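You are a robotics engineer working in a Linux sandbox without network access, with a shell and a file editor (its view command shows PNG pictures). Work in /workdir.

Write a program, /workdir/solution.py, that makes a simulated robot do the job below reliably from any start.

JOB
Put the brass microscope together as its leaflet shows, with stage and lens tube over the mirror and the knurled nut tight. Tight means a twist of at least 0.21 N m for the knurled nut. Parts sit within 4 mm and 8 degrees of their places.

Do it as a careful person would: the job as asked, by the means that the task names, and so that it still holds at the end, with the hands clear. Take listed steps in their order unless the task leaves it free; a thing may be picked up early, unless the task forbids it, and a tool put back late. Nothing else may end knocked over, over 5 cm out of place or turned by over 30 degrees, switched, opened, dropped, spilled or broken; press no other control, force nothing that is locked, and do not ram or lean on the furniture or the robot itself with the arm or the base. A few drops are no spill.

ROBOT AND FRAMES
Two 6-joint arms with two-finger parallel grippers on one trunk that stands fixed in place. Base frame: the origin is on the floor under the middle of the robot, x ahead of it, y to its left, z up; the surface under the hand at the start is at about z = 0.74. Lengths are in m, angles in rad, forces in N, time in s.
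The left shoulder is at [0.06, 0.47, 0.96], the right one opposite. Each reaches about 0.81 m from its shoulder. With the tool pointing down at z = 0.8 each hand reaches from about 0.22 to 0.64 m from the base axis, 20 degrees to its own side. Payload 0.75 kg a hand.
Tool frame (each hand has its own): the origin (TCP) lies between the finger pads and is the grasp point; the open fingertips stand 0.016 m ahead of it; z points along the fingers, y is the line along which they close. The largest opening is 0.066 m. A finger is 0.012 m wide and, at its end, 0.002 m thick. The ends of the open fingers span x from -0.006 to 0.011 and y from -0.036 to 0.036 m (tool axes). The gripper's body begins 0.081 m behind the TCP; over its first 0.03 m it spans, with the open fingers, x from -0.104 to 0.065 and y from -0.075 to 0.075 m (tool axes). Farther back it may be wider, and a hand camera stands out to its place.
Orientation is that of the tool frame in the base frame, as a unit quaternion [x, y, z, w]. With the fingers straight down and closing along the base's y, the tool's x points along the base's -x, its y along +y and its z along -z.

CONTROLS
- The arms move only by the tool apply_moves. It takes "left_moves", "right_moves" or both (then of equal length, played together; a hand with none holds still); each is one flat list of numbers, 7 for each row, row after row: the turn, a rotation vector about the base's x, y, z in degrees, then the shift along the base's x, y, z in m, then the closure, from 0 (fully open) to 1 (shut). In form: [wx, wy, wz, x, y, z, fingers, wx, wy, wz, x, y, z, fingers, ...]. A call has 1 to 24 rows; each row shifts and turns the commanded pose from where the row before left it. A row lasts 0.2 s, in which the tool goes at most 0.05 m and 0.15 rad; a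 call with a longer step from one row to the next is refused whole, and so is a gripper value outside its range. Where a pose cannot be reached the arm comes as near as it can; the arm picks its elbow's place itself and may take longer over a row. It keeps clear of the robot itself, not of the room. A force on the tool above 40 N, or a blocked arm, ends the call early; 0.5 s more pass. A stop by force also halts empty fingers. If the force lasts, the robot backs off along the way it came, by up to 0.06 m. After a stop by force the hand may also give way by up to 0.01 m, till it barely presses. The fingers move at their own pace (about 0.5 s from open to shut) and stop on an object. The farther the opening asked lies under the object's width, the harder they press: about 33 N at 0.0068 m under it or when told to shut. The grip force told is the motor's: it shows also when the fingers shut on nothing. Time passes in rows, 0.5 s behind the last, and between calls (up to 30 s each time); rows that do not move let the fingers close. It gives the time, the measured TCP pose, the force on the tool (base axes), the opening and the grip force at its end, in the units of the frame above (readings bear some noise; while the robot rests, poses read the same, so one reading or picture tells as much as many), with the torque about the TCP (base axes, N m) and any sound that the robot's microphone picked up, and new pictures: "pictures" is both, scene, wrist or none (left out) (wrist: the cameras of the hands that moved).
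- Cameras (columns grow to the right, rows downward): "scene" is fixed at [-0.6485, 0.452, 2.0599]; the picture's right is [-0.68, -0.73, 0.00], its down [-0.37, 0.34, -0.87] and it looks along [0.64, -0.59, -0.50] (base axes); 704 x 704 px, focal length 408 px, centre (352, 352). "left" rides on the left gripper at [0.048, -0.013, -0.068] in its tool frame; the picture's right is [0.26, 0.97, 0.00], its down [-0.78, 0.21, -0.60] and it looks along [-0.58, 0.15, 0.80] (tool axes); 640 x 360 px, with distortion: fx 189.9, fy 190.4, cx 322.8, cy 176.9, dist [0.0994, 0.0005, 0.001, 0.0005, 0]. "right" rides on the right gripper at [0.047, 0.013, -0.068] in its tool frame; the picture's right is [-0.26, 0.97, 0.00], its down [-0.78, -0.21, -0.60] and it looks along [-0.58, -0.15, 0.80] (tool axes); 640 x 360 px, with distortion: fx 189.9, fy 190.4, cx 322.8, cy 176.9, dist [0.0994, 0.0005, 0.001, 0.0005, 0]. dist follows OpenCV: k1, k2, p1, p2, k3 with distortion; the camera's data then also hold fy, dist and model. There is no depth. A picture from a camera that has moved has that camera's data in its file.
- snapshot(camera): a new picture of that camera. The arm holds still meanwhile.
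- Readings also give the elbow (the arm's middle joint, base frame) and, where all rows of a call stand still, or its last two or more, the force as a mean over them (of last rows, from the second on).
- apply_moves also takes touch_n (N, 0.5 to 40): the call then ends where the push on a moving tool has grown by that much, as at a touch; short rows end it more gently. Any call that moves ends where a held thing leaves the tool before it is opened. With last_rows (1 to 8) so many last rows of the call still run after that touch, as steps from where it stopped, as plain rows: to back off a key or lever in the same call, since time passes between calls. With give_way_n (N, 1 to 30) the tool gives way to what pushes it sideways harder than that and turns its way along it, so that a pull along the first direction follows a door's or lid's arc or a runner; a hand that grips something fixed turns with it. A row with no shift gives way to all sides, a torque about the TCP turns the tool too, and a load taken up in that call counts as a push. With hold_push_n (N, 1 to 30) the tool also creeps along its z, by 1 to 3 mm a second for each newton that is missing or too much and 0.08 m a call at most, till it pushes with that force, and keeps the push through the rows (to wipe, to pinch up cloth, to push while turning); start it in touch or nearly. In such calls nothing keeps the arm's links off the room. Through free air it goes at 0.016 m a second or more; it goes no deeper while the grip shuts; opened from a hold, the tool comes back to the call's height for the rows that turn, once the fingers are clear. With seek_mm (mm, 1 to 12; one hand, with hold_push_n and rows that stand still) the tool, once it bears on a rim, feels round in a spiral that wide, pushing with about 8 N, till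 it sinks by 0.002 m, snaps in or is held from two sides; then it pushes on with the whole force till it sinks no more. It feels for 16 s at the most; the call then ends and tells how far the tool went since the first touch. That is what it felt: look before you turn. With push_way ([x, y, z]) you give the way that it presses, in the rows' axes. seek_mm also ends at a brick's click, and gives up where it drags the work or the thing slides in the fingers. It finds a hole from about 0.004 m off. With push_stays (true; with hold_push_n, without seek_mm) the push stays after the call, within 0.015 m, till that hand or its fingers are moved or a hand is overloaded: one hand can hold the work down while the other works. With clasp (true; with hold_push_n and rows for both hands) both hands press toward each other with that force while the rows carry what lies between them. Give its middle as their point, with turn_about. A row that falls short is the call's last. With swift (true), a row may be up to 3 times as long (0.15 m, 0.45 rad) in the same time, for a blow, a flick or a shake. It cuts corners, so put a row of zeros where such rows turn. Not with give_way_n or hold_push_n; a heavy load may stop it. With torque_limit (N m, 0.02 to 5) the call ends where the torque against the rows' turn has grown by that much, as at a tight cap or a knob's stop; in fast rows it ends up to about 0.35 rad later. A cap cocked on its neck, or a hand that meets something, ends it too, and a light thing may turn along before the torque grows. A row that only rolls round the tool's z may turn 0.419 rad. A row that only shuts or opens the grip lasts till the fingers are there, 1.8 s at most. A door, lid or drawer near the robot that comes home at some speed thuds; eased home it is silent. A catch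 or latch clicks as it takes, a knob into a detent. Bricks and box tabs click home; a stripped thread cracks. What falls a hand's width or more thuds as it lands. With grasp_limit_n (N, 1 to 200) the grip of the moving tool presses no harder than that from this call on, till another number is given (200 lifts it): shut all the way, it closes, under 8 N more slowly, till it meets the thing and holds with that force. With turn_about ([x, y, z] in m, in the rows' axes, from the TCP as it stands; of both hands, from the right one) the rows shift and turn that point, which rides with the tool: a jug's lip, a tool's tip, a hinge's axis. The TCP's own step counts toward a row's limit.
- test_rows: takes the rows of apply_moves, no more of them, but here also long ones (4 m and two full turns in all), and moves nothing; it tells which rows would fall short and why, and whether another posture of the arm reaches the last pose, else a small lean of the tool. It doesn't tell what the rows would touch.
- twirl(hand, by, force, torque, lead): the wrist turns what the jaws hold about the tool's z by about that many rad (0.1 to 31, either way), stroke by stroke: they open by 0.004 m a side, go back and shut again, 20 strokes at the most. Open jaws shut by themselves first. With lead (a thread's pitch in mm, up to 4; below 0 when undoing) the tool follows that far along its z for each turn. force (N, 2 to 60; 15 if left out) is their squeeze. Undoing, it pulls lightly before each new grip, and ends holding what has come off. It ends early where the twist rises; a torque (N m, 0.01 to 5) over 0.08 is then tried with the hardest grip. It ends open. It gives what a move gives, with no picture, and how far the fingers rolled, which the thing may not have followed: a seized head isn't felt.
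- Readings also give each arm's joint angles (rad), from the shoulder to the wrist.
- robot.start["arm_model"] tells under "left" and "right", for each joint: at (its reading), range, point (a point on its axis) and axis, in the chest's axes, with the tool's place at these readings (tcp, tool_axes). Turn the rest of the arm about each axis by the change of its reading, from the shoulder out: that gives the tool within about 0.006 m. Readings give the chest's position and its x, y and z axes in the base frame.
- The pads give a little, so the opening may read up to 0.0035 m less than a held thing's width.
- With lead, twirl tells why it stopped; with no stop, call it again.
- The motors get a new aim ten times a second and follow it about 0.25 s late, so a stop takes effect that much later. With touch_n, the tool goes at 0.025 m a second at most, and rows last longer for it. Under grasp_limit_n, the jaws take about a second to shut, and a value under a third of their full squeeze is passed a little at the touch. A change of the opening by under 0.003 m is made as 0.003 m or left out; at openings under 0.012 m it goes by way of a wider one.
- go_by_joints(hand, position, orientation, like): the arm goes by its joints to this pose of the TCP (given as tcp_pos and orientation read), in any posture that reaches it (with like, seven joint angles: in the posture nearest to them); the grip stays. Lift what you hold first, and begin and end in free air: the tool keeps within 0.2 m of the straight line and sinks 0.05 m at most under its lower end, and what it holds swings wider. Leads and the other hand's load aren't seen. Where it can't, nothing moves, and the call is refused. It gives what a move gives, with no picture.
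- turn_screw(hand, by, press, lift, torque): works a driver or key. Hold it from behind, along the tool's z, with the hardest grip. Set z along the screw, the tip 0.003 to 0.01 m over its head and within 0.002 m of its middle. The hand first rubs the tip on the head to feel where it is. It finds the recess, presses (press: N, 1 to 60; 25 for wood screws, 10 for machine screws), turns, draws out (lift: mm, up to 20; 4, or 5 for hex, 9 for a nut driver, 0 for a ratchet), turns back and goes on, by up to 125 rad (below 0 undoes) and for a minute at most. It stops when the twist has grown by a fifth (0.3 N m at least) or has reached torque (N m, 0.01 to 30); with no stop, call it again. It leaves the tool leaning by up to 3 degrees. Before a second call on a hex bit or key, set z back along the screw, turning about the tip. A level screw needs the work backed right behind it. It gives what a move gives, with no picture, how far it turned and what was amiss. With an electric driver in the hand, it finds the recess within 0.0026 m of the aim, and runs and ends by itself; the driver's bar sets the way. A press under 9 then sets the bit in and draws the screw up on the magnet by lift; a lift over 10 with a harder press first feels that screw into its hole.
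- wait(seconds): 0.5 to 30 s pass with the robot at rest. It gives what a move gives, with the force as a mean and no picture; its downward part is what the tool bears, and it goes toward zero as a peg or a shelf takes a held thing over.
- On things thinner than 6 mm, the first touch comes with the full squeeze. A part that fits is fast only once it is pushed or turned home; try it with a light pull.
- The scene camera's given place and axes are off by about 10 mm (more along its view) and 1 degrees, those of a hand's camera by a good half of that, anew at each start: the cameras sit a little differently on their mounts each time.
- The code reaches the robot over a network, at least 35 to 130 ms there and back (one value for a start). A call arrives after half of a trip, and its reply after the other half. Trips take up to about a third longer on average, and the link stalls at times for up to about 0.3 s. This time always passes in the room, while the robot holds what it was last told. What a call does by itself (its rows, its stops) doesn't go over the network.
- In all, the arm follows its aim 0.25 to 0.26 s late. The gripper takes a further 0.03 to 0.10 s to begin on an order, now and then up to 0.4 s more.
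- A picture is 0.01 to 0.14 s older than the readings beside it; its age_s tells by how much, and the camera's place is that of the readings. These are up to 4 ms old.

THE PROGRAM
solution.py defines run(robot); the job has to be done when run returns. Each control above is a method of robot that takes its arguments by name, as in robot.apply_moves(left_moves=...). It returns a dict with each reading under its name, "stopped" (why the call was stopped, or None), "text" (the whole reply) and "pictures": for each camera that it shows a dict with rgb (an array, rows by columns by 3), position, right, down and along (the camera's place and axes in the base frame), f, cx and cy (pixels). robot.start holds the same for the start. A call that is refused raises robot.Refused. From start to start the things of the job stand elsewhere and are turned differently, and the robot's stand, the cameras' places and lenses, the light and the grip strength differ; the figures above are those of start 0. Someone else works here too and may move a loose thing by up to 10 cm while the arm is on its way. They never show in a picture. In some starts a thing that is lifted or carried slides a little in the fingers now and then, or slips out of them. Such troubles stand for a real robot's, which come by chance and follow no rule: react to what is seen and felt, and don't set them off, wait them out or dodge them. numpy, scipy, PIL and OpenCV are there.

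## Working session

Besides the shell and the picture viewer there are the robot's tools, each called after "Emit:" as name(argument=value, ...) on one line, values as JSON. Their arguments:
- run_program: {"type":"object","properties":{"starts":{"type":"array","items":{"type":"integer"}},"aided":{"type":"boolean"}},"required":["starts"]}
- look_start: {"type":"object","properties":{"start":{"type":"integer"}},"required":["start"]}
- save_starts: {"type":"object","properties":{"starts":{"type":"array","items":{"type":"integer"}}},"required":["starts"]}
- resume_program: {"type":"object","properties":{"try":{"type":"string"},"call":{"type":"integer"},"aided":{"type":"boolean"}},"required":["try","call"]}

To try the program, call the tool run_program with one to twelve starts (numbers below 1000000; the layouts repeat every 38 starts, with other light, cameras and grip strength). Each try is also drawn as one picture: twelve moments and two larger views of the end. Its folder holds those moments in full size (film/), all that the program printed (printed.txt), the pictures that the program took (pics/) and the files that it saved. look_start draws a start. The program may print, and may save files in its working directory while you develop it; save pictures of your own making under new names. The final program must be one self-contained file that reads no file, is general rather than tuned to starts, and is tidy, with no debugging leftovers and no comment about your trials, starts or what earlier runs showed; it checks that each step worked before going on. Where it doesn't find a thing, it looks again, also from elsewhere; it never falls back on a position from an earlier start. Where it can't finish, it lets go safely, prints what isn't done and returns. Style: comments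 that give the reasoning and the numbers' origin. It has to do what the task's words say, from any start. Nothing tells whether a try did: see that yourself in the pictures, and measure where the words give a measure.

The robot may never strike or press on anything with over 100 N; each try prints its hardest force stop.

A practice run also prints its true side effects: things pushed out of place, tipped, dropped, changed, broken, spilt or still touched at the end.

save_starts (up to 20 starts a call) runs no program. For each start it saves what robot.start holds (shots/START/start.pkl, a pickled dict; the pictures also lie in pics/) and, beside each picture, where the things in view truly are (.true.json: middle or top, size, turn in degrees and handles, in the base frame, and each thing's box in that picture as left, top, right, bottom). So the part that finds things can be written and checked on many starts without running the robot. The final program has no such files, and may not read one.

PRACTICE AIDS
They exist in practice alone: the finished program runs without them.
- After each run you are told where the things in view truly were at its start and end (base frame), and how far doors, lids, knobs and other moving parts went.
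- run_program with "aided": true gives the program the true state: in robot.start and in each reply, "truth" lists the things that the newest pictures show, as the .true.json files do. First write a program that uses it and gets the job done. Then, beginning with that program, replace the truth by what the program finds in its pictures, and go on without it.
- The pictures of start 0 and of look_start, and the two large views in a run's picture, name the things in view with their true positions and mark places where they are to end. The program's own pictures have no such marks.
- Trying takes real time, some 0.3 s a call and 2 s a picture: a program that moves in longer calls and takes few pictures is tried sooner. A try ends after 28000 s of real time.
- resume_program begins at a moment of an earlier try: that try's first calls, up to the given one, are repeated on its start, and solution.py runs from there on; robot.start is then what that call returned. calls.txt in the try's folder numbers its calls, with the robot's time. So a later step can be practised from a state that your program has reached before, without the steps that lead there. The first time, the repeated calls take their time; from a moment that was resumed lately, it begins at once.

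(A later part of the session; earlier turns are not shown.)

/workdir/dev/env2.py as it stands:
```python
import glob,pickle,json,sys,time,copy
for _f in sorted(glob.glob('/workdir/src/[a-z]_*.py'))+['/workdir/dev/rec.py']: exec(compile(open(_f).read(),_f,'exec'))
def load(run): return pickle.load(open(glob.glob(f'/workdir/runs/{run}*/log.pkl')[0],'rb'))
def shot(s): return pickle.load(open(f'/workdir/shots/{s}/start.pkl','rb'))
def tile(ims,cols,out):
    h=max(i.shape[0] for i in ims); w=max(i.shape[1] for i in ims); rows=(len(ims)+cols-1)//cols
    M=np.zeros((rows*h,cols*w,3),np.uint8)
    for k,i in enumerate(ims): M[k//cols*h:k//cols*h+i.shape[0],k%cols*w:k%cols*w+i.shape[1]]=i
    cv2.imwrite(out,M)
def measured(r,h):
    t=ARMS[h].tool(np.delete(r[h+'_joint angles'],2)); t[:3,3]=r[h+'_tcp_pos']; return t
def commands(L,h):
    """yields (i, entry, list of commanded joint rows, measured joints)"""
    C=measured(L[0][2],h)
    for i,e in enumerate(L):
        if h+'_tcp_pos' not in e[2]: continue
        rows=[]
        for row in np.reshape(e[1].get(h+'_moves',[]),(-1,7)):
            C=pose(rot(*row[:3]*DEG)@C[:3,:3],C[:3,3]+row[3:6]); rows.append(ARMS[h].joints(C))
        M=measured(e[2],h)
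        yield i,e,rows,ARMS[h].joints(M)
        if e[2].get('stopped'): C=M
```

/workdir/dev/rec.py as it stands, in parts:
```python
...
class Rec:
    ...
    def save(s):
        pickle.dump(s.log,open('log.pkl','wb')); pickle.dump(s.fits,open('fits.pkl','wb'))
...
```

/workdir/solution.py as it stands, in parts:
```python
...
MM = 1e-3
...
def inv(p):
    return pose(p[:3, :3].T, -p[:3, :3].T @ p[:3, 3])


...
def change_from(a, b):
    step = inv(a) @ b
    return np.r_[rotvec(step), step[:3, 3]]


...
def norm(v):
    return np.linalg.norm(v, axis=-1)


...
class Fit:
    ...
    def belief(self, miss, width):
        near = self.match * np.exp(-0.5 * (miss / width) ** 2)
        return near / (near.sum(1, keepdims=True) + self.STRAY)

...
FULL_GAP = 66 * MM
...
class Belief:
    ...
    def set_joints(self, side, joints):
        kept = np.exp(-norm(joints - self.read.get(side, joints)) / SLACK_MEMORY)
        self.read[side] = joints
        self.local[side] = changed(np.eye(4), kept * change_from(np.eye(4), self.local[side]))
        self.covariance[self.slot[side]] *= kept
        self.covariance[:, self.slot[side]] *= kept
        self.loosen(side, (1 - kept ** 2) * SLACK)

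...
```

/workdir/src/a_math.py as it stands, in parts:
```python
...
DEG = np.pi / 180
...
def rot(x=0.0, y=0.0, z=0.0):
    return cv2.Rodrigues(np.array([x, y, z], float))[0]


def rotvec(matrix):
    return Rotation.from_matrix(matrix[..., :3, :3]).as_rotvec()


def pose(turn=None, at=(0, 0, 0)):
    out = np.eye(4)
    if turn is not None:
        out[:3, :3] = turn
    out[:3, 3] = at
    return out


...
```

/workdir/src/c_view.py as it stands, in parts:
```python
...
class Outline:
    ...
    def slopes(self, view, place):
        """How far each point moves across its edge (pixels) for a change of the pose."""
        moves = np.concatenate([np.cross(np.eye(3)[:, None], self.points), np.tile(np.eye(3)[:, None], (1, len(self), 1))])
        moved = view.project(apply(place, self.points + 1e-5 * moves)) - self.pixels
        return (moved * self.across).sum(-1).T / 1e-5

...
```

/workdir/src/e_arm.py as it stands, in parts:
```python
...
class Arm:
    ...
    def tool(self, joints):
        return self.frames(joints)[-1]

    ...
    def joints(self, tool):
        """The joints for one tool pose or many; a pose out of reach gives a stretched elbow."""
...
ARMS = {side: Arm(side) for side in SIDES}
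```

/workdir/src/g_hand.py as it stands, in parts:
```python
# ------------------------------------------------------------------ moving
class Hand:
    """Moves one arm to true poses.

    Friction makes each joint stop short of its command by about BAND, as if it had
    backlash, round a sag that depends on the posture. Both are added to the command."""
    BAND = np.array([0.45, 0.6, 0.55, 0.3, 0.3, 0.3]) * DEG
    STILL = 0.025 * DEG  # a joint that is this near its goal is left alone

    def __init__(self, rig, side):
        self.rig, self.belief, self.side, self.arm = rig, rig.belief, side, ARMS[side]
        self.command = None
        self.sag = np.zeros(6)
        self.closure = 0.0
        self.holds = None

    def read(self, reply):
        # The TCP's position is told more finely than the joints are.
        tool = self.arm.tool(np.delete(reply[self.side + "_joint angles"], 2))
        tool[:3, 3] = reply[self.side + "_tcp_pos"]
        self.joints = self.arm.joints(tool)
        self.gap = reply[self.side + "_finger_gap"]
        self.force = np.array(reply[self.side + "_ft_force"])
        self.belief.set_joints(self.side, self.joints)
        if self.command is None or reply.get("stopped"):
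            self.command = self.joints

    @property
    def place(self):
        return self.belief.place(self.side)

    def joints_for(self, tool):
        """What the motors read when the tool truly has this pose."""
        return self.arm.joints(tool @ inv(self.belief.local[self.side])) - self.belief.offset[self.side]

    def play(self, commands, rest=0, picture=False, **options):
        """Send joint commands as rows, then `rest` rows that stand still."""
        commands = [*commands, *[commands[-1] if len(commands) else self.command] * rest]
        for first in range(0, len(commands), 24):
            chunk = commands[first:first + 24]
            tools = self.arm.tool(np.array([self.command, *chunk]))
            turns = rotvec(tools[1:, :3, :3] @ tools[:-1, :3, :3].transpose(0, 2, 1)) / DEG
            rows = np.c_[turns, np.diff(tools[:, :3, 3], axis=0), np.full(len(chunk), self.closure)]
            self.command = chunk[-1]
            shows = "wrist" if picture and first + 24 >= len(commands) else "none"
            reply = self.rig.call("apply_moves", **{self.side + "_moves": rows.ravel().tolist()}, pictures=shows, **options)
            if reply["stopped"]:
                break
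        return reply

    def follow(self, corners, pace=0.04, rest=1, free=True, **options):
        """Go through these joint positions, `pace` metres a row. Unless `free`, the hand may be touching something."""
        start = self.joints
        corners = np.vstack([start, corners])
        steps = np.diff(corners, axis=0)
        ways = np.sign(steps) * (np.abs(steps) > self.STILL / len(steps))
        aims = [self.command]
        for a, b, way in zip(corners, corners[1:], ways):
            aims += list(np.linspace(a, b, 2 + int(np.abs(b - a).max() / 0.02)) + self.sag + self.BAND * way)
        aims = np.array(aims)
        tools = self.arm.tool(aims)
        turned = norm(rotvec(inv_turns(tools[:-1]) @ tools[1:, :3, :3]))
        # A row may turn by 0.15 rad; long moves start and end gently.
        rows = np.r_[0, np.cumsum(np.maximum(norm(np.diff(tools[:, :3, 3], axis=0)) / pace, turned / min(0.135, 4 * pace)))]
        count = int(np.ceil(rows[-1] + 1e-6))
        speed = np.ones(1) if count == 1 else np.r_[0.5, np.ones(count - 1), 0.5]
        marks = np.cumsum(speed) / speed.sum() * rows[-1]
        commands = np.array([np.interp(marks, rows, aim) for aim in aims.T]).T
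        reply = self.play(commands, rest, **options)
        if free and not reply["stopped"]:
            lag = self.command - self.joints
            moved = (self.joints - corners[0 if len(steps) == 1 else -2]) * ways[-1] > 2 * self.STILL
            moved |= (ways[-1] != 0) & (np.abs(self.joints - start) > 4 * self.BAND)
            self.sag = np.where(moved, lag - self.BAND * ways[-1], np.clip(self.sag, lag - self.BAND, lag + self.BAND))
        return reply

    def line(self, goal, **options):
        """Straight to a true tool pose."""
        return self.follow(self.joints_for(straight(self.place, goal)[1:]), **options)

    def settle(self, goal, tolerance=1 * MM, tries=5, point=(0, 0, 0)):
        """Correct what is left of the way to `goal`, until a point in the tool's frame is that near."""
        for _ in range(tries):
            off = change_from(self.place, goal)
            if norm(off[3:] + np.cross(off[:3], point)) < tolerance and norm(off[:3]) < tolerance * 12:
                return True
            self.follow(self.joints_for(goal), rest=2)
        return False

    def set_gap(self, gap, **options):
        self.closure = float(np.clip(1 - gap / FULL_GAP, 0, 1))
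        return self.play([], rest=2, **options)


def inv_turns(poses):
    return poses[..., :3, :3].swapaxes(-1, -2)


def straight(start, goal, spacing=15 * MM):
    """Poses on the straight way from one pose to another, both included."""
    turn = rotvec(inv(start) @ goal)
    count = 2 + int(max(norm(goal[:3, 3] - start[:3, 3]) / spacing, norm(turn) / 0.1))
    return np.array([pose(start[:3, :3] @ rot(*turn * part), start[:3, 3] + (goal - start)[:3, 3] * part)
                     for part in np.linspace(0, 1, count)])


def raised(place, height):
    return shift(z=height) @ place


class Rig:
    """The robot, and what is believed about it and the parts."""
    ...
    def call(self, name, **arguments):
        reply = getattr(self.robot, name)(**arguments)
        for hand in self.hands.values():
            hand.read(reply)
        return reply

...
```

```bash
cd /workdir; cat > /tmp/t.py <<'E'
exec(open('/workdir/dev/env2.py').read())
from scipy.optimize import least_squares
def lags(L,h,off,off2=None):
    A=ARMS[h]; tr=lambda r:A.tool(A.joints(measured(r,h))+off)
    C=tr(L[0][2]); out=[]
    for i,e in enumerate(L):
        if h+'_tcp_pos' not in e[2]: continue
        rows=np.reshape(e[1].get(h+'_moves',[]),(-1,7))
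        for row in rows: C=pose(rot(*row[:3]*DEG)@C[:3,:3],C[:3,3]+row[3:6])
        if e[2].get('stopped'): C=tr(e[2]); continue
        if len(rows): out.append((i,A.joints(C)-A.joints(measured(e[2],h))-off,e[2][h+'_ft_force'],A.joints(C)))
    return out
L=load('009')[:150]
off=np.array([-1.59,-0.42,0.2,4.52,0.07,-2.37])*DEG
for i,l,F,q in lags(L,'left',off):
    if i<68 or i>126: print(i,l/DEG,F,q/DEG)
for run,h,o in (('008_start22','right',[1.4,-1,1.5,-1.1,-3.8,2.7]),('008_start22','left',[.5,-.9,1.1,.5,-2.4,-.8]),('008_start8','left',[-.9,-.6,.7,2.5,-.4,2.8])):
    L=load(run)
    for k in (0,1,-1):
        a=np.array([x[1] for x in lags(L,h,k*np.array(o)*DEG)][:23])/DEG; print(run,h,k,a.mean(0),a.std(0))
E
python3 /tmp/t.py
```

```text
1 [-0.89  1.91 -0.7  -1.52  2.15 -1.42] [3.6, -1.5, 1.9] [ 10.08 -23.73 120.77   3.57  85.79   8.6 ]
6 [ 1.29  2.67 -4.03 -2.17  4.05 -0.64] [-3.6, 3.9, -0.4] [50.64 16.86 88.94  2.34 67.08  0.38]
7 [ 1.28  2.66 -4.   -2.17  4.03 -0.65] [-2.8, 3.5, -1.3] [50.64 16.86 88.94  2.34 67.08  0.38]
8 [  3.98  -0.03  -1.13 -10.98   0.55   7.8 ] [3.3, -2.6, -1.3] [ 35.57   4.93 107.39  11.03  51.14 -94.29]
9 [  3.99  -0.05  -1.09 -10.97   0.47   7.79] [4.5, -3.3, -0.4] [ 35.57   4.93 107.39  11.03  51.14 -94.29]
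10 [ 0.16 -1.28  1.62  0.44 -4.78 -2.77] [-1.7, 4.2, -0.5] [ 63.93  11.89  99.97 -21.59  44.09  98.71]
11 [ 0.15 -1.27  1.6   0.47 -4.73 -2.82] [-1.5, 4.5, 1.1] [ 63.93  11.89  99.97 -21.59  44.09  98.71]
12 [ 2.03  2.15 -4.37 -5.    5.17  1.96] [-1.8, 1.1, -1.8] [ 54.68  14.6   90.51 -11.97  65.91 -29.49]
13 [ 2.04  2.14 -4.31 -5.    5.13  1.98] [-1.4, 1.5, -1.9] [ 54.68  14.6   90.51 -11.97  65.91 -29.49]
14 [-0.27  0.83 -1.38  0.9   1.42 -2.57] [-2.1, 2.9, -0.8] [46.06 19.24 87.82  7.94 61.14 34.27]
15 [-0.26  0.83 -1.35  0.9   1.4  -2.57] [-3.7, 2.7, -0.2] [46.06 19.24 87.82  7.94 61.14 34.27]
16 [ 0.75  0.9  -2.56  1.2   3.98 -4.57] [2.3, -3.4, 0.3] [ 54.71  -7.49 123.44  -3.6   36.22   4.24]
17 [ 0.75  0.91 -2.59  1.15  4.01 -4.47] [3.4, -3.6, 0.4] [ 54.71  -7.49 123.44  -3.6   36.22   4.24]
18 [-1.24  1.88 -1.53 -1.55  1.75 -1.23] [-0.6, 0.9, -2.7] [ 11.95 -23.17 120.3   -2.82  85.07  13.52]
33 [ 1.6   2.81 -3.03 -2.74  4.54 -0.41] [1.1, -0.1, 1.8] [ 38.06  17.12 120.84  -2.22  46.3   -9.32]
34 [ 1.61  2.81 -3.07 -2.74  4.58 -0.42] [0.7, -0.4, 2.4] [ 38.06  17.12 120.84  -2.22  46.3   -9.32]
35 [ 1.67  2.54 -3.74 -2.28  4.4  -0.54] [-2.7, 3.0, 2.0] [ 38.65  23.14 119.88  -2.17  40.1   -9.38]
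36 [ 1.5   1.57 -3.18 -2.08  4.57 -0.67] [1.6, -0.4, -1.8] [ 38.66  21.9  121.41  -2.25  39.7   -8.88]
37 [ 0.87  2.59 -3.97 -2.32  4.93 -1.04] [-3.3, 2.6, 1.8] [ 37.63  23.36 119.74  -1.7   40.5   -9.01]
38 [ 1.61  1.58 -3.37 -2.39  4.82 -0.9 ] [2.1, -1.8, -4.2] [ 38.83  21.96 121.1   -2.87  39.73  -9.42]
39 [ 1.59  1.58 -3.32 -2.4   4.67 -0.79] [2.3, -1.4, -3.8] [ 38.83  21.96 121.1   -2.87  39.73  -9.42]
40 [ 0.97  2.45 -3.8  -2.04  4.57 -0.99] [-3.0, 1.9, 2.0] [ 37.65  25.18 119.75  -1.7   38.05  -8.8 ]
41 [ 1.67  1.45 -3.33 -2.33  5.27 -1.37] [3.2, -2.1, -3.4] [ 38.92  23.78 121.38  -2.8   37.88  -9.75]
42 [ 0.97  2.69 -4.05 -1.92  4.96 -0.76] [-2.0, 2.4, 0.9] [ 37.71  25.16 119.77  -1.98  39.01  -8.86]
43 [ 1.01  2.7  -4.07 -1.9   5.09 -0.73] [-2.2, 1.9, 0.6] [ 37.71  25.16 119.77  -1.98  39.01  -8.86]
44 [ 1.01  2.68 -4.03 -1.91  5.07 -0.73] [-2.1, 1.3, -0.2] [ 37.71  25.16 119.77  -1.98  39.01  -8.86]
45 [ 1.01  2.66 -4.03 -1.9   5.09 -0.74] [-1.7, 2.0, 0.1] [ 37.71  25.16 119.77  -1.98  39.01  -8.86]
46 [ 1.38  1.41 -3.74 -2.42  4.77 -0.48] [0.4, 0.6, -4.6] [ 38.13  17.79 118.99  -2.88  45.82  -8.41]
47 [ 1.38  1.48 -3.79 -2.41  4.87 -0.5 ] [0.6, 0.3, -5.8] [ 38.13  17.79 118.99  -2.88  45.82  -8.41]
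49 [-0. -0.  0. -0. -0. -0.] [0.1, 0.0, 0.0] [ 37.58   3.22 106.49  -1.15  70.1    3.4 ]
50 [ 0.98 -2.25  3.24 -1.3  -5.3   2.2 ] [-4.4, 4.0, -1.5] [43.25 17.1  91.38 -4.8  67.88 62.31]
51 [ 2.81 -4.18  7.26 -5.58 -8.65  5.48] [-5.5, 5.4, -0.5] [ 47.34  33.6   68.43  -8.74  74.06 121.33]
52 [ 3.28 -5.31  9.59 -7.07 -9.22  5.99] [-6.8, 7.5, -0.6] [ 48.58  42.18  54.62  -9.94  80.13 143.51]
53 [ 2.71 -6.3   8.88 -6.69 -8.65  5.15] [8.3, -8.4, 0.9] [ 46.57  37.36  60.03  -7.15  76.13 140.63]
54 [ 3.23 -5.1   8.3  -6.84 -8.53  5.21] [-3.9, 4.1, -0.8] [ 47.8   38.49  57.8   -6.74  77.73 140.21]
55 [ 2.97 -4.83  9.05 -7.19 -8.64  5.99] [0.9, -0.5, 1.4] [ 46.54  38.7   59.05  -7.59  76.9  141.09]
56 [ 3.22 -4.73  7.84 -6.67 -8.    5.91] [-4.7, 5.3, -1.3] [ 48.07  38.84  57.79  -6.68  77.84 141.08]
57 [ 2.85 -4.73  8.21 -6.9  -8.48  5.51] [-5.6, 5.7, -1.0] [ 46.51  38.92  57.76  -7.36  77.85 140.81]
58 [ 2.85 -4.73  8.21 -6.9  -8.48  5.51] [-6.0, 5.3, -1.0] [ 46.51  38.92  57.76  -7.36  77.85 140.81]
59 [ 3.15 -5.16  8.39 -6.8  -8.1   5.87] [4.0, -5.0, 0.9] [ 48.15  38.48  58.82  -6.7   76.97 141.31]
60 [ 3.04 -4.82  8.41 -7.01 -8.45  5.46] [-6.0, 7.2, -1.0] [ 46.6   38.91  57.41  -7.7   78.23 140.56]
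61 [ 3.04 -5.96  8.23 -6.83 -8.09  5.78] [7.9, -7.8, 0.1] [ 48.35  37.83  58.92  -6.84  77.07 141.47]
62 [ 2.84 -6.22  8.83 -6.94 -8.83  5.42] [-1.4, 2.0, -2.3] [ 46.49  37.52  57.3   -7.74  78.19 140.47]
63 [ 3.06 -5.93  8.66 -6.83 -8.43  5.62] [5.1, -4.7, -0.3] [ 48.13  37.66  59.28  -6.72  76.71 141.42]
64 [ 3.05 -5.88  8.6  -6.83 -8.41  5.61] [4.5, -3.0, -0.3] [ 48.13  37.66  59.28  -6.72  76.71 141.42]
65 [ 2.92 -4.76  8.37 -6.95 -8.45  5.39] [-6.2, 7.6, -1.3] [ 46.5   38.76  57.68  -7.76  77.89 140.28]
66 [ 3.   -4.75  8.85 -6.91 -8.41  5.51] [0.9, -0.8, 1.8] [ 48.22  39.09  58.84  -6.81  77.1  141.34]
67 [ 2.94 -6.27  8.83 -7.04 -8.66  5.34] [-1.7, 0.9, -2.2] [ 46.46  37.58  57.79  -7.91  77.96 140.22]
127 [ 2.66  1.35 -1.1  -8.12  1.58  3.74] [-0.8, -0.6, 1.0] [47.45 52.64 31.36 -9.38 97.76  5.53]
128 [ 2.66  1.4  -1.23 -8.12  1.66  3.74] [-1.0, -0.6, 0.8] [47.45 52.64 31.36 -9.38 97.76  5.53]
129 [ 2.69 -0.37 -0.98 -8.12  1.63  4.35] [8.0, -8.9, -0.5] [46.85 46.34 46.72 -7.49 88.87  4.3 ]
130 [ 2.66  1.12 -1.71 -8.25  1.67  4.1 ] [-9.0, 7.6, -2.6] [46.79 48.48 40.48 -7.51 92.16  3.89]
131 [ 3.11 -0.71 -0.64 -8.3   1.58  4.16] [9.2, -9.0, -0.5] [47.23 46.6  43.91 -8.19 90.04  3.94]
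132 [ 3.08 -0.61 -1.61 -8.25  1.71  4.37] [0.3, -1.0, -4.2] [47.22 46.61 41.47 -7.05 91.8   4.19]
133 [ 2.73 -0.41 -1.02 -8.53  1.71  4.07] [9.5, -8.2, -0.1] [46.79 46.16 43.84 -8.2  90.16  3.92]
134 [ 3.11  1.   -1.17 -8.02  1.14  4.12] [-7.8, 8.2, -1.5] [47.73 48.09 41.13 -7.28 91.91  3.78]
135 [ 3.12  0.83 -0.84 -8.08  0.88  4.15] [-6.6, 7.4, -1.9] [47.73 48.09 41.13 -7.28 91.91  3.78]
136 [ 2.69 -0.11 -1.45 -8.08  1.78  4.52] [8.7, -9.3, -0.9] [46.33 46.57 44.31 -7.97 89.68  4.59]
137 [ 3.13  1.76 -2.67 -8.26  2.03  3.85] [-8.2, 8.1, -1.4] [47.72 48.49 40.53 -6.95 92.09  3.66]
138 [ 2.75  1.69 -2.04 -8.44  2.02  4.32] [-5.8, 5.2, -1.5] [46.35 48.58 42.73 -8.22 90.58  3.95]
139 [ 3.02  1.45 -2.2  -8.04  2.01  4.25] [-5.4, 6.0, -2.0] [47.76 49.08 39.98 -7.25 92.36  4.2 ]
140 [ 2.63 -0.8  -0.25 -8.08  1.21  3.9 ] [7.9, -9.1, -0.1] [46.28 46.92 43.49 -8.09 90.37  3.55]
141 [ 2.64 -0.59 -0.85 -8.08  1.53  3.9 ] [8.8, -8.7, -0.7] [46.28 46.92 43.49 -8.09 90.37  3.55]
142 [ 3.07 -0.36 -1.61 -8.22  1.83  4.51] [5.5, -6.0, -1.4] [47.63 46.4  42.15 -6.91 91.36  4.36]
143 [ 2.74  0.91 -1.67 -8.37  1.97  4.19] [3.4, -4.7, -0.2] [46.29 47.62 43.87 -8.27 90.29  4.05]
144 [ 2.96  1.24 -1.93 -8.17  2.15  4.21] [2.7, -3.7, 1.2] [47.75 48.31 40.33 -7.26 92.29  3.99]
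145 [ 2.95 -0.12 -1.56 -8.59  2.07  4.5 ] [8.6, -8.9, -1.5] [46.18 46.71 43.79 -8.2  90.51  4.34]
146 [ 2.83  1.29 -2.32 -7.96  1.89  4.36] [-7.0, 7.6, -1.8] [47.96 48.43 40.54 -7.45 92.34  4.29]
147 [ 2.56 -0.07 -0.71 -8.25  1.32  4.17] [6.2, -6.2, 0.0] [46.08 46.71 44.56 -7.46 89.09  3.83]
148 [ 3.33  1.04 -1.32 -8.5   1.77  4.58] [1.2, -1.0, 0.8] [46.96 47.88 45.78 -7.99 87.94  4.42]
149 [ 3.23  1.14 -1.53 -8.22  1.73  4.37] [-0.8, 1.0, -0.3] [46.97 48.   45.53 -7.42 86.95  4.2 ]
008_start22 right 0 [ 0.32 -0.49 -0.35 -0.69 -0.19  0.48] [0.21 1.   1.2  0.72 0.96 0.58]
008_start22 right 1 [-0.63  0.04 -0.25  0.86 -0.12 -0.66] [0.57 0.9  1.39 1.89 1.21 1.62]
008_start22 right -1 [ 1.25 -0.8  -0.85 -2.14  0.02  1.47] [0.82 1.87 2.77 3.03 2.43 2.16]
008_start22 left 0 [ 0.33 -0.25  0.19 -0.83 -1.01  0.65] [0.42 0.79 1.18 1.04 1.27 0.88]
008_start22 left 1 [ 0.06  0.67 -1.08 -0.18  0.87 -0.13] [0.29 0.75 0.81 0.71 0.81 0.88]
008_start22 left -1 [ 0.6  -1.15  1.41 -1.53 -2.82  1.51] [0.81 1.47 2.58 2.58 3.21 2.06]
008_start8 left 0 [ 0.29 -0.34  0.55 -0.89 -1.22  0.7 ] [0.44 0.76 1.16 1.06 1.36 0.98]
008_start8 left 1 [ 0.73  0.43 -0.88 -1.97  0.59  0.83] [0.81 1.09 1.37 2.23 1.6  1.7 ]
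008_start8 left -1 [-0.17 -1.05  1.86  0.24 -2.95  0.53] [0.67 1.57 2.91 1.58 3.7  1.8 ]
```

```bash
cd /workdir; cat > /tmp/t.py <<'E'
exec(open('/workdir/dev/env2.py').read())
def torques(r,h,q):
    T=ARMS[h].tool(q); J=ARMS[h].slopes(q); R=T[:3,:3]
    return -J.T@np.r_[R.T@r[h+'_ft_torque'],R.T@r[h+'_ft_force']]
L=load('009')[:150]; h='left'; A=ARMS[h]
for i,e,rows,q in commands(L,h):
    if rows and (i<20 and i%2 or 33<i<68 or 126<i<150):
        C=A.tool(rows[-1]); M=A.tool(q)
        print(i,'cart',(M[:3,3]-C[:3,3])*1000,rotvec(M[:3,:3]@C[:3,:3].T)/DEG,'lag',(rows[-1]-q)/DEG,'tau',torques(e[2],h,q),'j2',e[2][h+'_joint angles'][2])
E
python3 /tmp/t.py
```

```text
1 cart [ 0.3 -1.1  5.6] [-0.64 -0.25 -0.11] lag [ 0.25  0.29  0.86 -0.57 -0.77  0.42] tau [-0.08  0.15  1.43 -0.09  0.74 -0.07] j2 0.0
7 cart [-2.26  5.4   1.63] [-0.15  1.35  0.44] lag [ 0.72  0.68 -0.58 -1.34 -0.82  0.7 ] tau [ 0.04 -0.63 -1.69 -0.01 -0.92 -0.03] j2 0.0
9 cart [-2.68 -0.38 -1.36] [ 0.94  2.63 -0.72] lag [ 0.18 -1.18  1.76 -0.28 -3.47  0.07] tau [ 0.13 -0.09  1.58 -0.11  1.04  0.01] j2 0.0
11 cart [-1.    2.86 -0.43] [ 0.64 -0.5  -0.24] lag [-0.22  0.32 -0.63  0.86 -0.17 -0.26] tau [ 0.52  0.5  -0.95 -0.01 -0.8   0.01] j2 0.0
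13 cart [-4.56  1.15 -3.99] [ 0.73  2.19 -0.46] lag [ 0.26 -0.51  0.41 -1.91 -1.48  1.66] tau [-0.02 -0.79 -1.12 -0.11 -0.4  -0.03] j2 0.0
15 cart [-3.8   0.7  -0.69] [ 0.21  0.16 -0.65] lag [-0.25  0.35 -0.64 -0.08  0.01  0.44] tau [-0.57 -0.15 -1.31 -0.05 -0.84  0.1 ] j2 0.0
17 cart [ 0.07  1.03 -1.16] [ 0.14  1.07 -0.2 ] lag [ 0.69 -0.19  0.29 -2.38 -0.59  2.45] tau [ 0.26  0.1   1.58  0.08  0.77 -0.05] j2 0.0
34 cart [0.   0.97 6.65] [-1.28  0.53  0.4 ] lag [ 0.93  1.3  -0.2  -2.08 -0.6   2.13] tau [ 0.06  0.88  0.78  0.01  0.12 -0.03] j2 0.0
35 cart [-4.24  5.32  4.57] [-0.47  1.35  0.1 ] lag [ 0.96  1.26 -0.88 -2.27 -0.99  2.77] tau [ 0.23 -0.13 -1.49  0.08 -0.87  0.03] j2 0.0
36 cart [-3.32  3.75  0.46] [-0.28  1.49 -0.12] lag [ 0.83  0.3  -0.35 -2.17 -0.77  2.78] tau [ 0.19 -0.27  0.41  0.11  0.34  0.03] j2 0.0
37 cart [-7.01  1.34  4.08] [-0.78  1.07 -0.17] lag [ 0.19  1.31 -1.14 -2.26 -0.4   2.23] tau [ 0.05 -0.12 -1.5  -0.02 -0.78 -0.02] j2 0.0
38 cart [-3.87  3.9  -0.03] [-0.45  1.55  0.45] lag [ 0.89  0.3  -0.49 -2.46 -0.57  2.49] tau [-0.02 -0.8   0.59 -0.03  0.64 -0.04] j2 0.0
39 cart [-4.07  4.    0.07] [-0.37  1.64  0.34] lag [ 0.87  0.3  -0.45 -2.46 -0.73  2.6 ] tau [ 0.12 -0.71  0.6   0.01  0.59 -0.03] j2 0.0
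40 cart [-6.74  2.29  4.41] [-0.51  1.28 -0.41] lag [ 0.3   1.27 -1.   -2.33 -0.81  2.7 ] tau [-0.19 -0.04 -1.28  0.05 -0.72  0.09] j2 0.0
41 cart [-2.75  3.23 -0.27] [-0.71  1.29  0.86] lag [ 0.94  0.23 -0.47 -2.59 -0.18  2.26] tau [ 0.19 -0.45  1.1  -0.03  0.68 -0.1 ] j2 0.0
42 cart [-6.36  2.3   4.91] [-0.67  0.95 -0.72] lag [ 0.29  1.46 -1.24 -2.06 -0.4   2.75] tau [ 0.16 -0.25 -1.18  0.11 -0.57  0.08] j2 0.0
43 cart [-5.96  2.3   4.91] [-0.74  0.86 -0.72] lag [ 0.33  1.47 -1.26 -2.05 -0.27  2.78] tau [ 0.02 -0.44 -1.27  0.02 -0.64  0.05] j2 0.0
44 cart [-5.86  2.2   4.91] [-0.74  0.86 -0.72] lag [ 0.33  1.46 -1.23 -2.05 -0.29  2.78] tau [-0.12 -0.58 -1.17 -0.02 -0.51  0.05] j2 0.0
45 cart [-5.86  2.2   4.81] [-0.74  0.86 -0.72] lag [ 0.33  1.44 -1.23 -2.05 -0.27  2.78] tau [ 0.12 -0.55 -1.22  0.08 -0.59  0.08] j2 0.0
46 cart [-6.62  5.11 -3.51] [-0.05  1.92 -0.03] lag [ 0.7  -0.05 -0.84 -1.96 -0.43  2.25] tau [ 0.2  -1.51 -0.86  0.03  0.05  0.04] j2 0.0
47 cart [-6.52  5.01 -3.31] [-0.12  1.83 -0.04] lag [ 0.69  0.02 -0.89 -1.95 -0.33  2.23] tau [ 0.14 -1.91 -0.99  0.02  0.08  0.06] j2 0.0
48 cart [-106.9   172.17   23.54] [  10.58   10.17 -128.21] lag [  7.38  39.96 -58.61  -1.24  17.47 134.61] tau [-0.01 -0.05 -0.44  0.05 -0.3   0.06] j2 0.0
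49 cart [0. 0. 0.] [0. 0. 0.] lag [0. 0. 0. 0. 0. 0.] tau [-0.02 -0.08 -0.06  0.01 -0.06  0.05] j2 0.0
50 cart [-0.9   3.01 -1.63] [ 1.19 -0.02 -0.55] lag [-0.19 -0.09 -0.27  0.91 -0.44  0.14] tau [ 0.03 -0.8  -2.12 -0.08 -1.15  0.06] j2 0.0
51 cart [ 0.87  4.15 -3.23] [ 2.23  0.73 -0.19] lag [-0.   -1.31  1.6   0.99 -2.39  0.33] tau [ 0.01 -0.67 -2.08 -0.08 -1.57  0.08] j2 0.0
52 cart [ 1.42  2.97 -4.92] [2.37 1.19 0.06] lag [ 0.05 -2.56  3.76  0.74 -3.72  0.4 ] tau [ 0.3  -0.86 -2.29  0.08 -1.97  0.04] j2 0.0
53 cart [ -0.75  -0.77 -17.14] [3.14 1.58 0.13] lag [-0.51 -3.71  3.49  1.09 -3.18 -0.5 ] tau [-0.12  1.04  2.87  0.08  2.29 -0.06] j2 0.0
54 cart [ 1.27  3.47 -8.85] [2.49 1.17 0.48] lag [ 0.02 -2.38  2.67  0.88 -2.93 -0.31] tau [ 0.17 -0.65 -1.43  0.03 -1.1  -0.07] j2 0.0
55 cart [ 0.66 -1.14 -2.44] [ 1.71  0.84 -0.41] lag [-0.25 -2.2   3.56  0.58 -3.15  0.37] tau [0.1  0.76 0.58 0.03 0.14 0.04] j2 0.0
56 cart [ 1.87  3.47 -7.6 ] [ 2.39  0.75 -0.28] lag [-0.01 -2.06  2.31  1.09 -2.47  0.37] tau [ 0.18 -0.96 -1.86  0.06 -1.33  0.06] j2 0.0
57 cart [-1.53  0.81 -5.82] [ 2.26  1.04 -0.15] lag [-0.36 -2.    2.55  0.85 -2.89 -0.04] tau [ 0.16 -0.83 -1.97 -0.05 -1.53 -0.01] j2 0.0
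58 cart [-1.53  0.81 -5.82] [ 2.26  1.04 -0.15] lag [-0.36 -2.    2.55  0.85 -2.89 -0.04] tau [-0.17 -0.85 -1.99 -0.14 -1.55  0.02] j2 0.0
59 cart [ 2.31  1.45 -8.89] [ 2.31  0.81 -0.26] lag [-0.08 -2.57  3.    0.98 -2.65  0.28] tau [-0.45  0.75  1.63 -0.05  1.23  0.06] j2 0.0
60 cart [-0.03  1.41 -5.72] [2.06 1.03 0.11] lag [-0.16 -2.06  2.69  0.72 -2.82 -0.07] tau [ 0.62 -0.86 -2.22  0.09 -1.79  0.  ] j2 0.0
61 cart [  0.7    1.44 -17.33] [ 3.01  1.46 -0.27] lag [-0.2  -3.38  2.88  0.98 -2.68  0.18] tau [0.03 0.57 2.46 0.13 2.17 0.04] j2 0.0
62 cart [ -1.53   0.53 -17.05] [ 3.1   1.91 -0.  ] lag [-0.38 -3.45  3.08  0.83 -3.19 -0.14] tau [ 0.31 -1.31 -1.15 -0.02 -0.43 -0.05] j2 0.0
63 cart [  1.31   1.15 -14.8 ] [ 2.9   1.37 -0.06] lag [-0.18 -3.37  3.34  0.98 -3.02  0.01] tau [0.14 0.22 1.5  0.14 1.43 0.02] j2 0.0
64 cart [  1.11   1.15 -14.7 ] [ 2.9   1.37 -0.06] lag [-0.19 -3.33  3.28  0.98 -3.01 -0.01] tau [0.57 0.15 1.14 0.31 1.11 0.02] j2 0.0
65 cart [-0.76  0.74 -5.38] [2.08 0.97 0.07] lag [-0.29 -2.01  2.64  0.77 -2.81 -0.16] tau [ 0.8  -1.04 -2.42  0.1  -1.89 -0.1 ] j2 0.0
66 cart [ 1.6  -0.55 -2.54] [ 1.8   0.51 -0.03] lag [-0.23 -2.16  3.46  0.85 -2.97 -0.07] tau [ 0.05  0.99  0.74  0.1   0.18 -0.  ] j2 0.0
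67 cart [ -0.69   0.53 -17.45] [2.9  1.9  0.18] lag [-0.27 -3.51  3.12  0.71 -3.03 -0.22] tau [-0.22 -1.24 -1.01 -0.19 -0.33 -0.06] j2 0.0
127 cart [ 1.54 -3.56  6.86] [ 0.76  2.28 -0.08] lag [ 0.26 -4.82 10.52 -1.11 -7.74  1.14] tau [-0.5   0.49  0.2  -0.12 -0.11 -0.05] j2 0.0
128 cart [ 1.54 -3.46  6.66] [ 0.76  2.28 -0.08] lag [ 0.27 -4.77 10.39 -1.11 -7.66  1.14] tau [-0.59  0.41  0.15 -0.16 -0.1  -0.05] j2 0.0
129 cart [ 0.31 -2.53 -9.11] [ 1.86  3.24 -0.16] lag [ 0.21 -4.5   6.63 -1.08 -5.68  0.92] tau [-0.36  0.42  2.46 -0.02  2.32 -0.07] j2 0.0
130 cart [-0.52 -2.42  1.59] [ 1.2   2.75 -0.17] lag [ 0.19 -3.63  7.14 -1.17 -6.24  0.87] tau [-0.45 -1.86 -3.02 -0.2  -2.26 -0.04] j2 0.0
131 cart [  3.59  -0.7  -10.92] [1.81 3.37 0.38] lag [ 0.63 -5.11  7.49 -1.22 -5.98  0.84] tau [-0.04  0.33  2.48  0.03  2.5   0.02] j2 0.0
132 cart [  1.89   0.87 -14.65] [ 2.37  3.84 -0.03] lag [ 0.61 -5.29  7.11 -1.16 -6.14  1.08] tau [-0.28 -2.25 -1.   -0.11  0.26 -0.  ] j2 0.0
133 cart [ 0.07 -3.57 -9.96] [1.59 3.49 0.06] lag [ 0.25 -4.82  7.14 -1.45 -5.85  0.76] tau [ 0.47  0.5   2.54  0.18  2.47 -0.06] j2 0.0
134 cart [3.03 1.26 3.34] [1.46 2.63 0.3 ] lag [ 0.64 -3.67  7.53 -0.93 -6.68  0.86] tau [ 0.25 -1.2  -2.6   0.03 -2.19 -0.09] j2 0.0
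135 cart [3.03 1.16 3.34] [1.51 2.75 0.3 ] lag [ 0.65 -3.84  7.86 -0.99 -6.95  0.89] tau [ 0.42 -1.39 -2.45  0.1  -1.92 -0.09] j2 0.0
136 cart [ 0.03 -1.93 -9.15] [ 1.94  3.29 -0.4 ] lag [ 0.22 -4.49  6.67 -1.04 -5.79  1.19] tau [-0.45  0.11  2.38 -0.1   2.48  0.05] j2 0.0
137 cart [1.54 1.9  2.99] [1.17 2.67 0.5 ] lag [ 0.65 -2.97  6.16 -1.16 -5.86  0.57] tau [ 0.01 -1.21 -2.68 -0.05 -2.26 -0.05] j2 0.0
138 cart [-0.28 -2.56  5.19] [ 0.63  2.5  -0.2 ] lag [ 0.27 -2.79  6.28 -1.39 -5.63  1.05] tau [-0.14 -1.2  -2.04 -0.16 -1.52 -0.  ] j2 0.0
139 cart [2.31 0.75 2.32] [1.25 2.49 0.01] lag [ 0.56 -3.36  6.78 -0.98 -5.98  1.03] tau [ 0.16 -1.42 -2.15  0.07 -1.55  0.08] j2 0.0
140 cart [ 0.92 -3.61 -9.7 ] [1.95 3.24 0.16] lag [ 0.14 -5.22  7.93 -0.98 -6.35  0.58] tau [-0.57  0.49  2.39 -0.1   2.31 -0.06] j2 0.0
141 cart [  0.42  -2.91 -10.7 ] [1.99 3.29 0.16] lag [ 0.15 -5.01  7.33 -0.98 -6.02  0.58] tau [-0.08  0.17  2.29  0.05  2.37 -0.04] j2 0.0
142 cart [  2.21   0.43 -12.22] [ 2.16  3.57 -0.17] lag [ 0.59 -4.97  6.98 -1.15 -5.96  1.19] tau [-0.27 -0.51  1.16 -0.03  1.55  0.07] j2 0.0
143 cart [ 0.14 -2.73 -0.47] [ 0.99  2.77 -0.04] lag [ 0.27 -3.47  6.44 -1.32 -5.57  0.89] tau [-0.51  0.12  1.09 -0.22  1.08 -0.07] j2 0.0
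144 cart [ 2.42 -0.92  1.75] [ 1.02  2.41 -0.04] lag [ 0.49 -3.53  6.98 -1.09 -5.79  0.98] tau [-0.43  0.77  1.18 -0.07  0.83  0.05] j2 0.0
145 cart [  0.99  -1.76 -10.  ] [ 1.44  3.54 -0.17] lag [ 0.48 -4.55  6.62 -1.54 -5.51  1.22] tau [-0.31 -0.24  2.13 -0.1   2.43 -0.01] j2 0.0
146 cart [0.47 0.34 0.16] [ 1.62  2.71 -0.28] lag [ 0.37 -3.47  6.55 -0.91 -6.04  1.15] tau [ 0.15 -1.41 -2.57  0.03 -2.02  0.06] j2 0.0
147 cart [-0.4  -4.01 -4.76] [ 1.56  3.1  -0.13] lag [ 0.08 -4.38  7.31 -1.16 -6.19  0.74] tau [-0.07  0.35  1.75 -0.01  1.65 -0.02] j2 0.0
148 cart [4.16 0.67 2.58] [0.76 2.69 0.32] lag [ 0.85 -3.15  6.46 -1.47 -5.65  1.15] tau [-0.01  0.49  0.53  0.07  0.27  0.07] j2 0.0
149 cart [3.76 1.27 2.82] [1.05 2.53 0.44] lag [ 0.75 -3.05  6.32 -1.15 -5.74  0.86] tau [ 0.13 -0.28 -0.4   0.03 -0.29 -0.04] j2 0.0
```

```bash
cd /workdir; python3 - <<'E'
s=open('src/g_hand.py').read()
a=s.index('class Hand:'); b=s.index('def inv_turns')
s=s[:a]+'''class Hand:
    """Moves one arm to true poses.

    Friction makes each joint stop short of its command by up to BAND, as if it had
    backlash, and the tool also rests off its command by a bias that depends on the
    posture. Both are added to the command. Only slow moves end at the band's edge
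    every time; quick ones swing over and stick anywhere within it."""
    BAND = np.array([0.35, 0.6, 0.55, 0.3, 0.3, 0.3]) * DEG
    CREEP = np.array([0.15, 0.25, 0.35, 0.5, 0.5, 0.5]) * DEG  # a row's step in slow moves
    STILL = np.array([0.03, 0.03, 0.05, 0.1, 0.1, 0.15]) * DEG  # so near its goal a joint is left alone

    def __init__(self, rig, side):
        self.rig, self.belief, self.side, self.arm = rig, rig.belief, side, ARMS[side]
        self.command = None
        self.bias = np.zeros(6)
        self.ways = np.zeros(6)  # the side from which each joint is being pulled
        self.closure = 0.0
        self.holds = None

    def read(self, reply):
        # The TCP's position is told more finely than the joints are.
        tool = self.arm.tool(np.delete(reply[self.side + "_joint angles"], 2))
        tool[:3, 3] = reply[self.side + "_tcp_pos"]
        self.joints = self.arm.joints(tool)
        self.gap = reply[self.side + "_finger_gap"]
        self.force = np.array(reply[self.side + "_ft_force"])
        self.belief.set_joints(self.side, self.joints)
        if self.command is None or reply.get("stopped"):
            self.command, self.bias, self.ways = tool, np.zeros(6), np.zeros(6)

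    @property
    def place(self):
        return self.belief.place(self.side)

    def joints_for(self, tool):
        """What the motors read when the tool truly has this pose."""
        return self.arm.joints(tool @ inv(self.belief.local[self.side])) - self.belief.offset[self.side]

    def commands_for(self, joints):
        tools = self.arm.tool(joints)
        tools[..., :3, :3] = rot(*self.bias[:3]) @ tools[..., :3, :3]
        tools[..., :3, 3] += self.bias[3:]
        return tools

    def learn_bias(self):
        tool = self.arm.tool(self.joints + self.BAND * self.ways)
        self.bias = np.r_[rotvec(self.command[:3, :3] @ tool[:3, :3].T), (self.command - tool)[:3, 3]]

    def play(self, commands, rest=0, picture=False, **options):
        """Send commanded poses as rows, then `rest` rows that stand still."""
        commands = [*commands, *[commands[-1] if len(commands) else self.command] * rest]
        for first in range(0, len(commands), 24):
            tools = np.array([self.command, *commands[first:first + 24]])
            turns = rotvec(tools[1:, :3, :3] @ inv_turns(tools[:-1])) / DEG
            rows = np.c_[turns, np.diff(tools[:, :3, 3], axis=0), np.full(len(turns), self.closure)]
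            self.command = tools[-1]
            shows = "wrist" if picture and first + 24 >= len(commands) else "none"
            reply = self.rig.call("apply_moves", **{self.side + "_moves": rows.ravel().tolist()}, pictures=shows, **options)
            if reply["stopped"]:
                break
        return reply

    def follow(self, corners, pace=0.035, rest=2, **options):
        """Go quickly through these joint positions, `pace` metres a row."""
        corners = np.vstack([self.joints + self.BAND * self.ways, corners])
        aims = np.vstack([np.linspace(a, b, 2 + int(np.abs(b - a).max() / 0.02)) for a, b in zip(corners, corners[1:])])
        self.learn_bias()
        tools = self.arm.tool(aims)
        turned = norm(rotvec(inv_turns(tools[:-1]) @ tools[1:, :3, :3]))
        # A row may turn by 0.15 rad; the move starts and ends gently.
        rows = np.r_[0, np.cumsum(np.maximum(norm(np.diff(tools[:, :3, 3], axis=0)) / pace, turned / min(0.135, 4 * pace)))]
        speed = np.r_[0.25, 0.6, np.ones(int(rows[-1])), 0.6, 0.25]
        marks = np.cumsum(speed) / speed.sum() * rows[-1]
        self.ways = np.zeros(6)
        return self.play(self.commands_for(np.array([np.interp(marks, rows, aim) for aim in aims.T]).T), rest, **options)

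    def line(self, goal, **options):
        """Quickly and straight to a true tool pose."""
        return self.follow(self.joints_for(straight(self.place, goal)[1:]), **options)

    def ramp(self, *corners, speed=1.0, **options):
        """Go slowly through these joint commands."""
        aims = []
        for a, b in zip(corners, corners[1:]):
            aims += list(np.linspace(a, b, 2 + int((np.abs(b - a) / self.CREEP).max() / speed))[1:])
        return self.play(self.commands_for(np.array(aims)), rest=1, **options)

    def poise(self, goal, onward, tolerance=1 * MM, point=(0, 0, 0), tries=5):
        """Bring a point of the tool's frame within `tolerance` of where `goal` puts it.

        Every joint arrives from the side it will be pulled from on the way to the
        pose `onward`, so that this next move starts straight."""
        target = self.joints_for(goal)
        ways = np.where(self.joints_for(onward) > target, 1.0, -1.0)
        for _ in range(tries):
            off = change_from(self.place, goal)
            if (self.ways == ways).all() and max(norm(off[3:] + np.cross(off[:3], point)), norm(off[:3]) / 12) < tolerance:
                return True
            self.learn_bias()
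            left = (self.joints_for(goal) - self.joints) * ways
            again = (self.ways != ways) | (left < -self.STILL)
            start = self.joints + self.BAND * self.ways
            end = self.joints + ways * (np.where(again, left, np.maximum(left, 0)) + self.BAND)
            back = np.where(again, end - ways * (2 * self.BAND + 0.2 * DEG), start)
            self.ways = ways
            if self.ramp(start, back, end)["stopped"]:
                break
        return False

    def creep(self, goal, free=True, **options):
        """Slowly on to a true pose nearby. Unless `free`, the hand may be touching something."""
        if free:
            self.learn_bias()
        target = self.joints_for(goal)
        start = self.arm.joints(pose(rot(*-self.bias[:3]) @ self.command[:3, :3], self.command[:3, 3] - self.bias[3:]))
        turns = (target - self.joints) * self.ways < -2 * self.STILL
        self.ways = np.where(turns | (self.ways == 0), np.sign(target - self.joints), self.ways)
        return self.ramp(start, target + self.BAND * self.ways, **options)

    def set_gap(self, gap, **options):
        self.closure = float(np.clip(1 - gap / FULL_GAP, 0, 1))
        return self.play([], rest=2, **options)


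'''+s[b:]
open('src/g_hand.py','w').write(s)
E
cat > dev/e6.py <<'E'
def aim(lean,az,roll=0): return rot(z=az)@rot(y=lean)@rot(x=np.pi)@rot(z=roll)
def run(robot):
    R=Rec(robot)
    try: work(R)
    finally: R.save()
def work(R):
    rig=Rig(R); H=rig.hands
    H['right'].follow(H['right'].joints_for(pose(aim(0,np.pi),(0.28,-0.42,1.02))))
    h=H['left']
    for p,lean,az in (((0.45,0.09,1.0),0,90),((0.42,0.12,1.0),0,180),((0.46,0.05,1.02),25,135),((0.33,0.25,1.0),0,250)):
        T=pose(aim(lean*DEG,az*DEG),p); print('POSE',p,lean,az,h.joints_for(T)/DEG)
        h.follow(h.joints_for(raised(T,0.01)))
        err=lambda G:np.r_[rotvec(h.place[:3,:3]@G[:3,:3].T),(h.place-G)[:3,3]]*U
        print(' arrive',err(raised(T,0.01)))
        for k in range(6):
            n=len(R.log); ok=h.poise(T,raised(T,-0.02),0.2*MM,tries=1); print(' poise',ok,err(T),(h.joints-h.joints_for(T))/DEG,h.ways,len(R.log[-1][1]['left_moves'])//7)
            if ok: break
        for k in range(1,9):
            G=raised(T,-0.008*k); h.creep(G); print(' creep',k,err(G),(h.joints-h.joints_for(G))/DEG,h.ways)
        h.line(raised(T,0.01))
E
cat src/[a-g]_*.py dev/rec.py dev/e6.py > solution.py
```

```text
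(no output)
```

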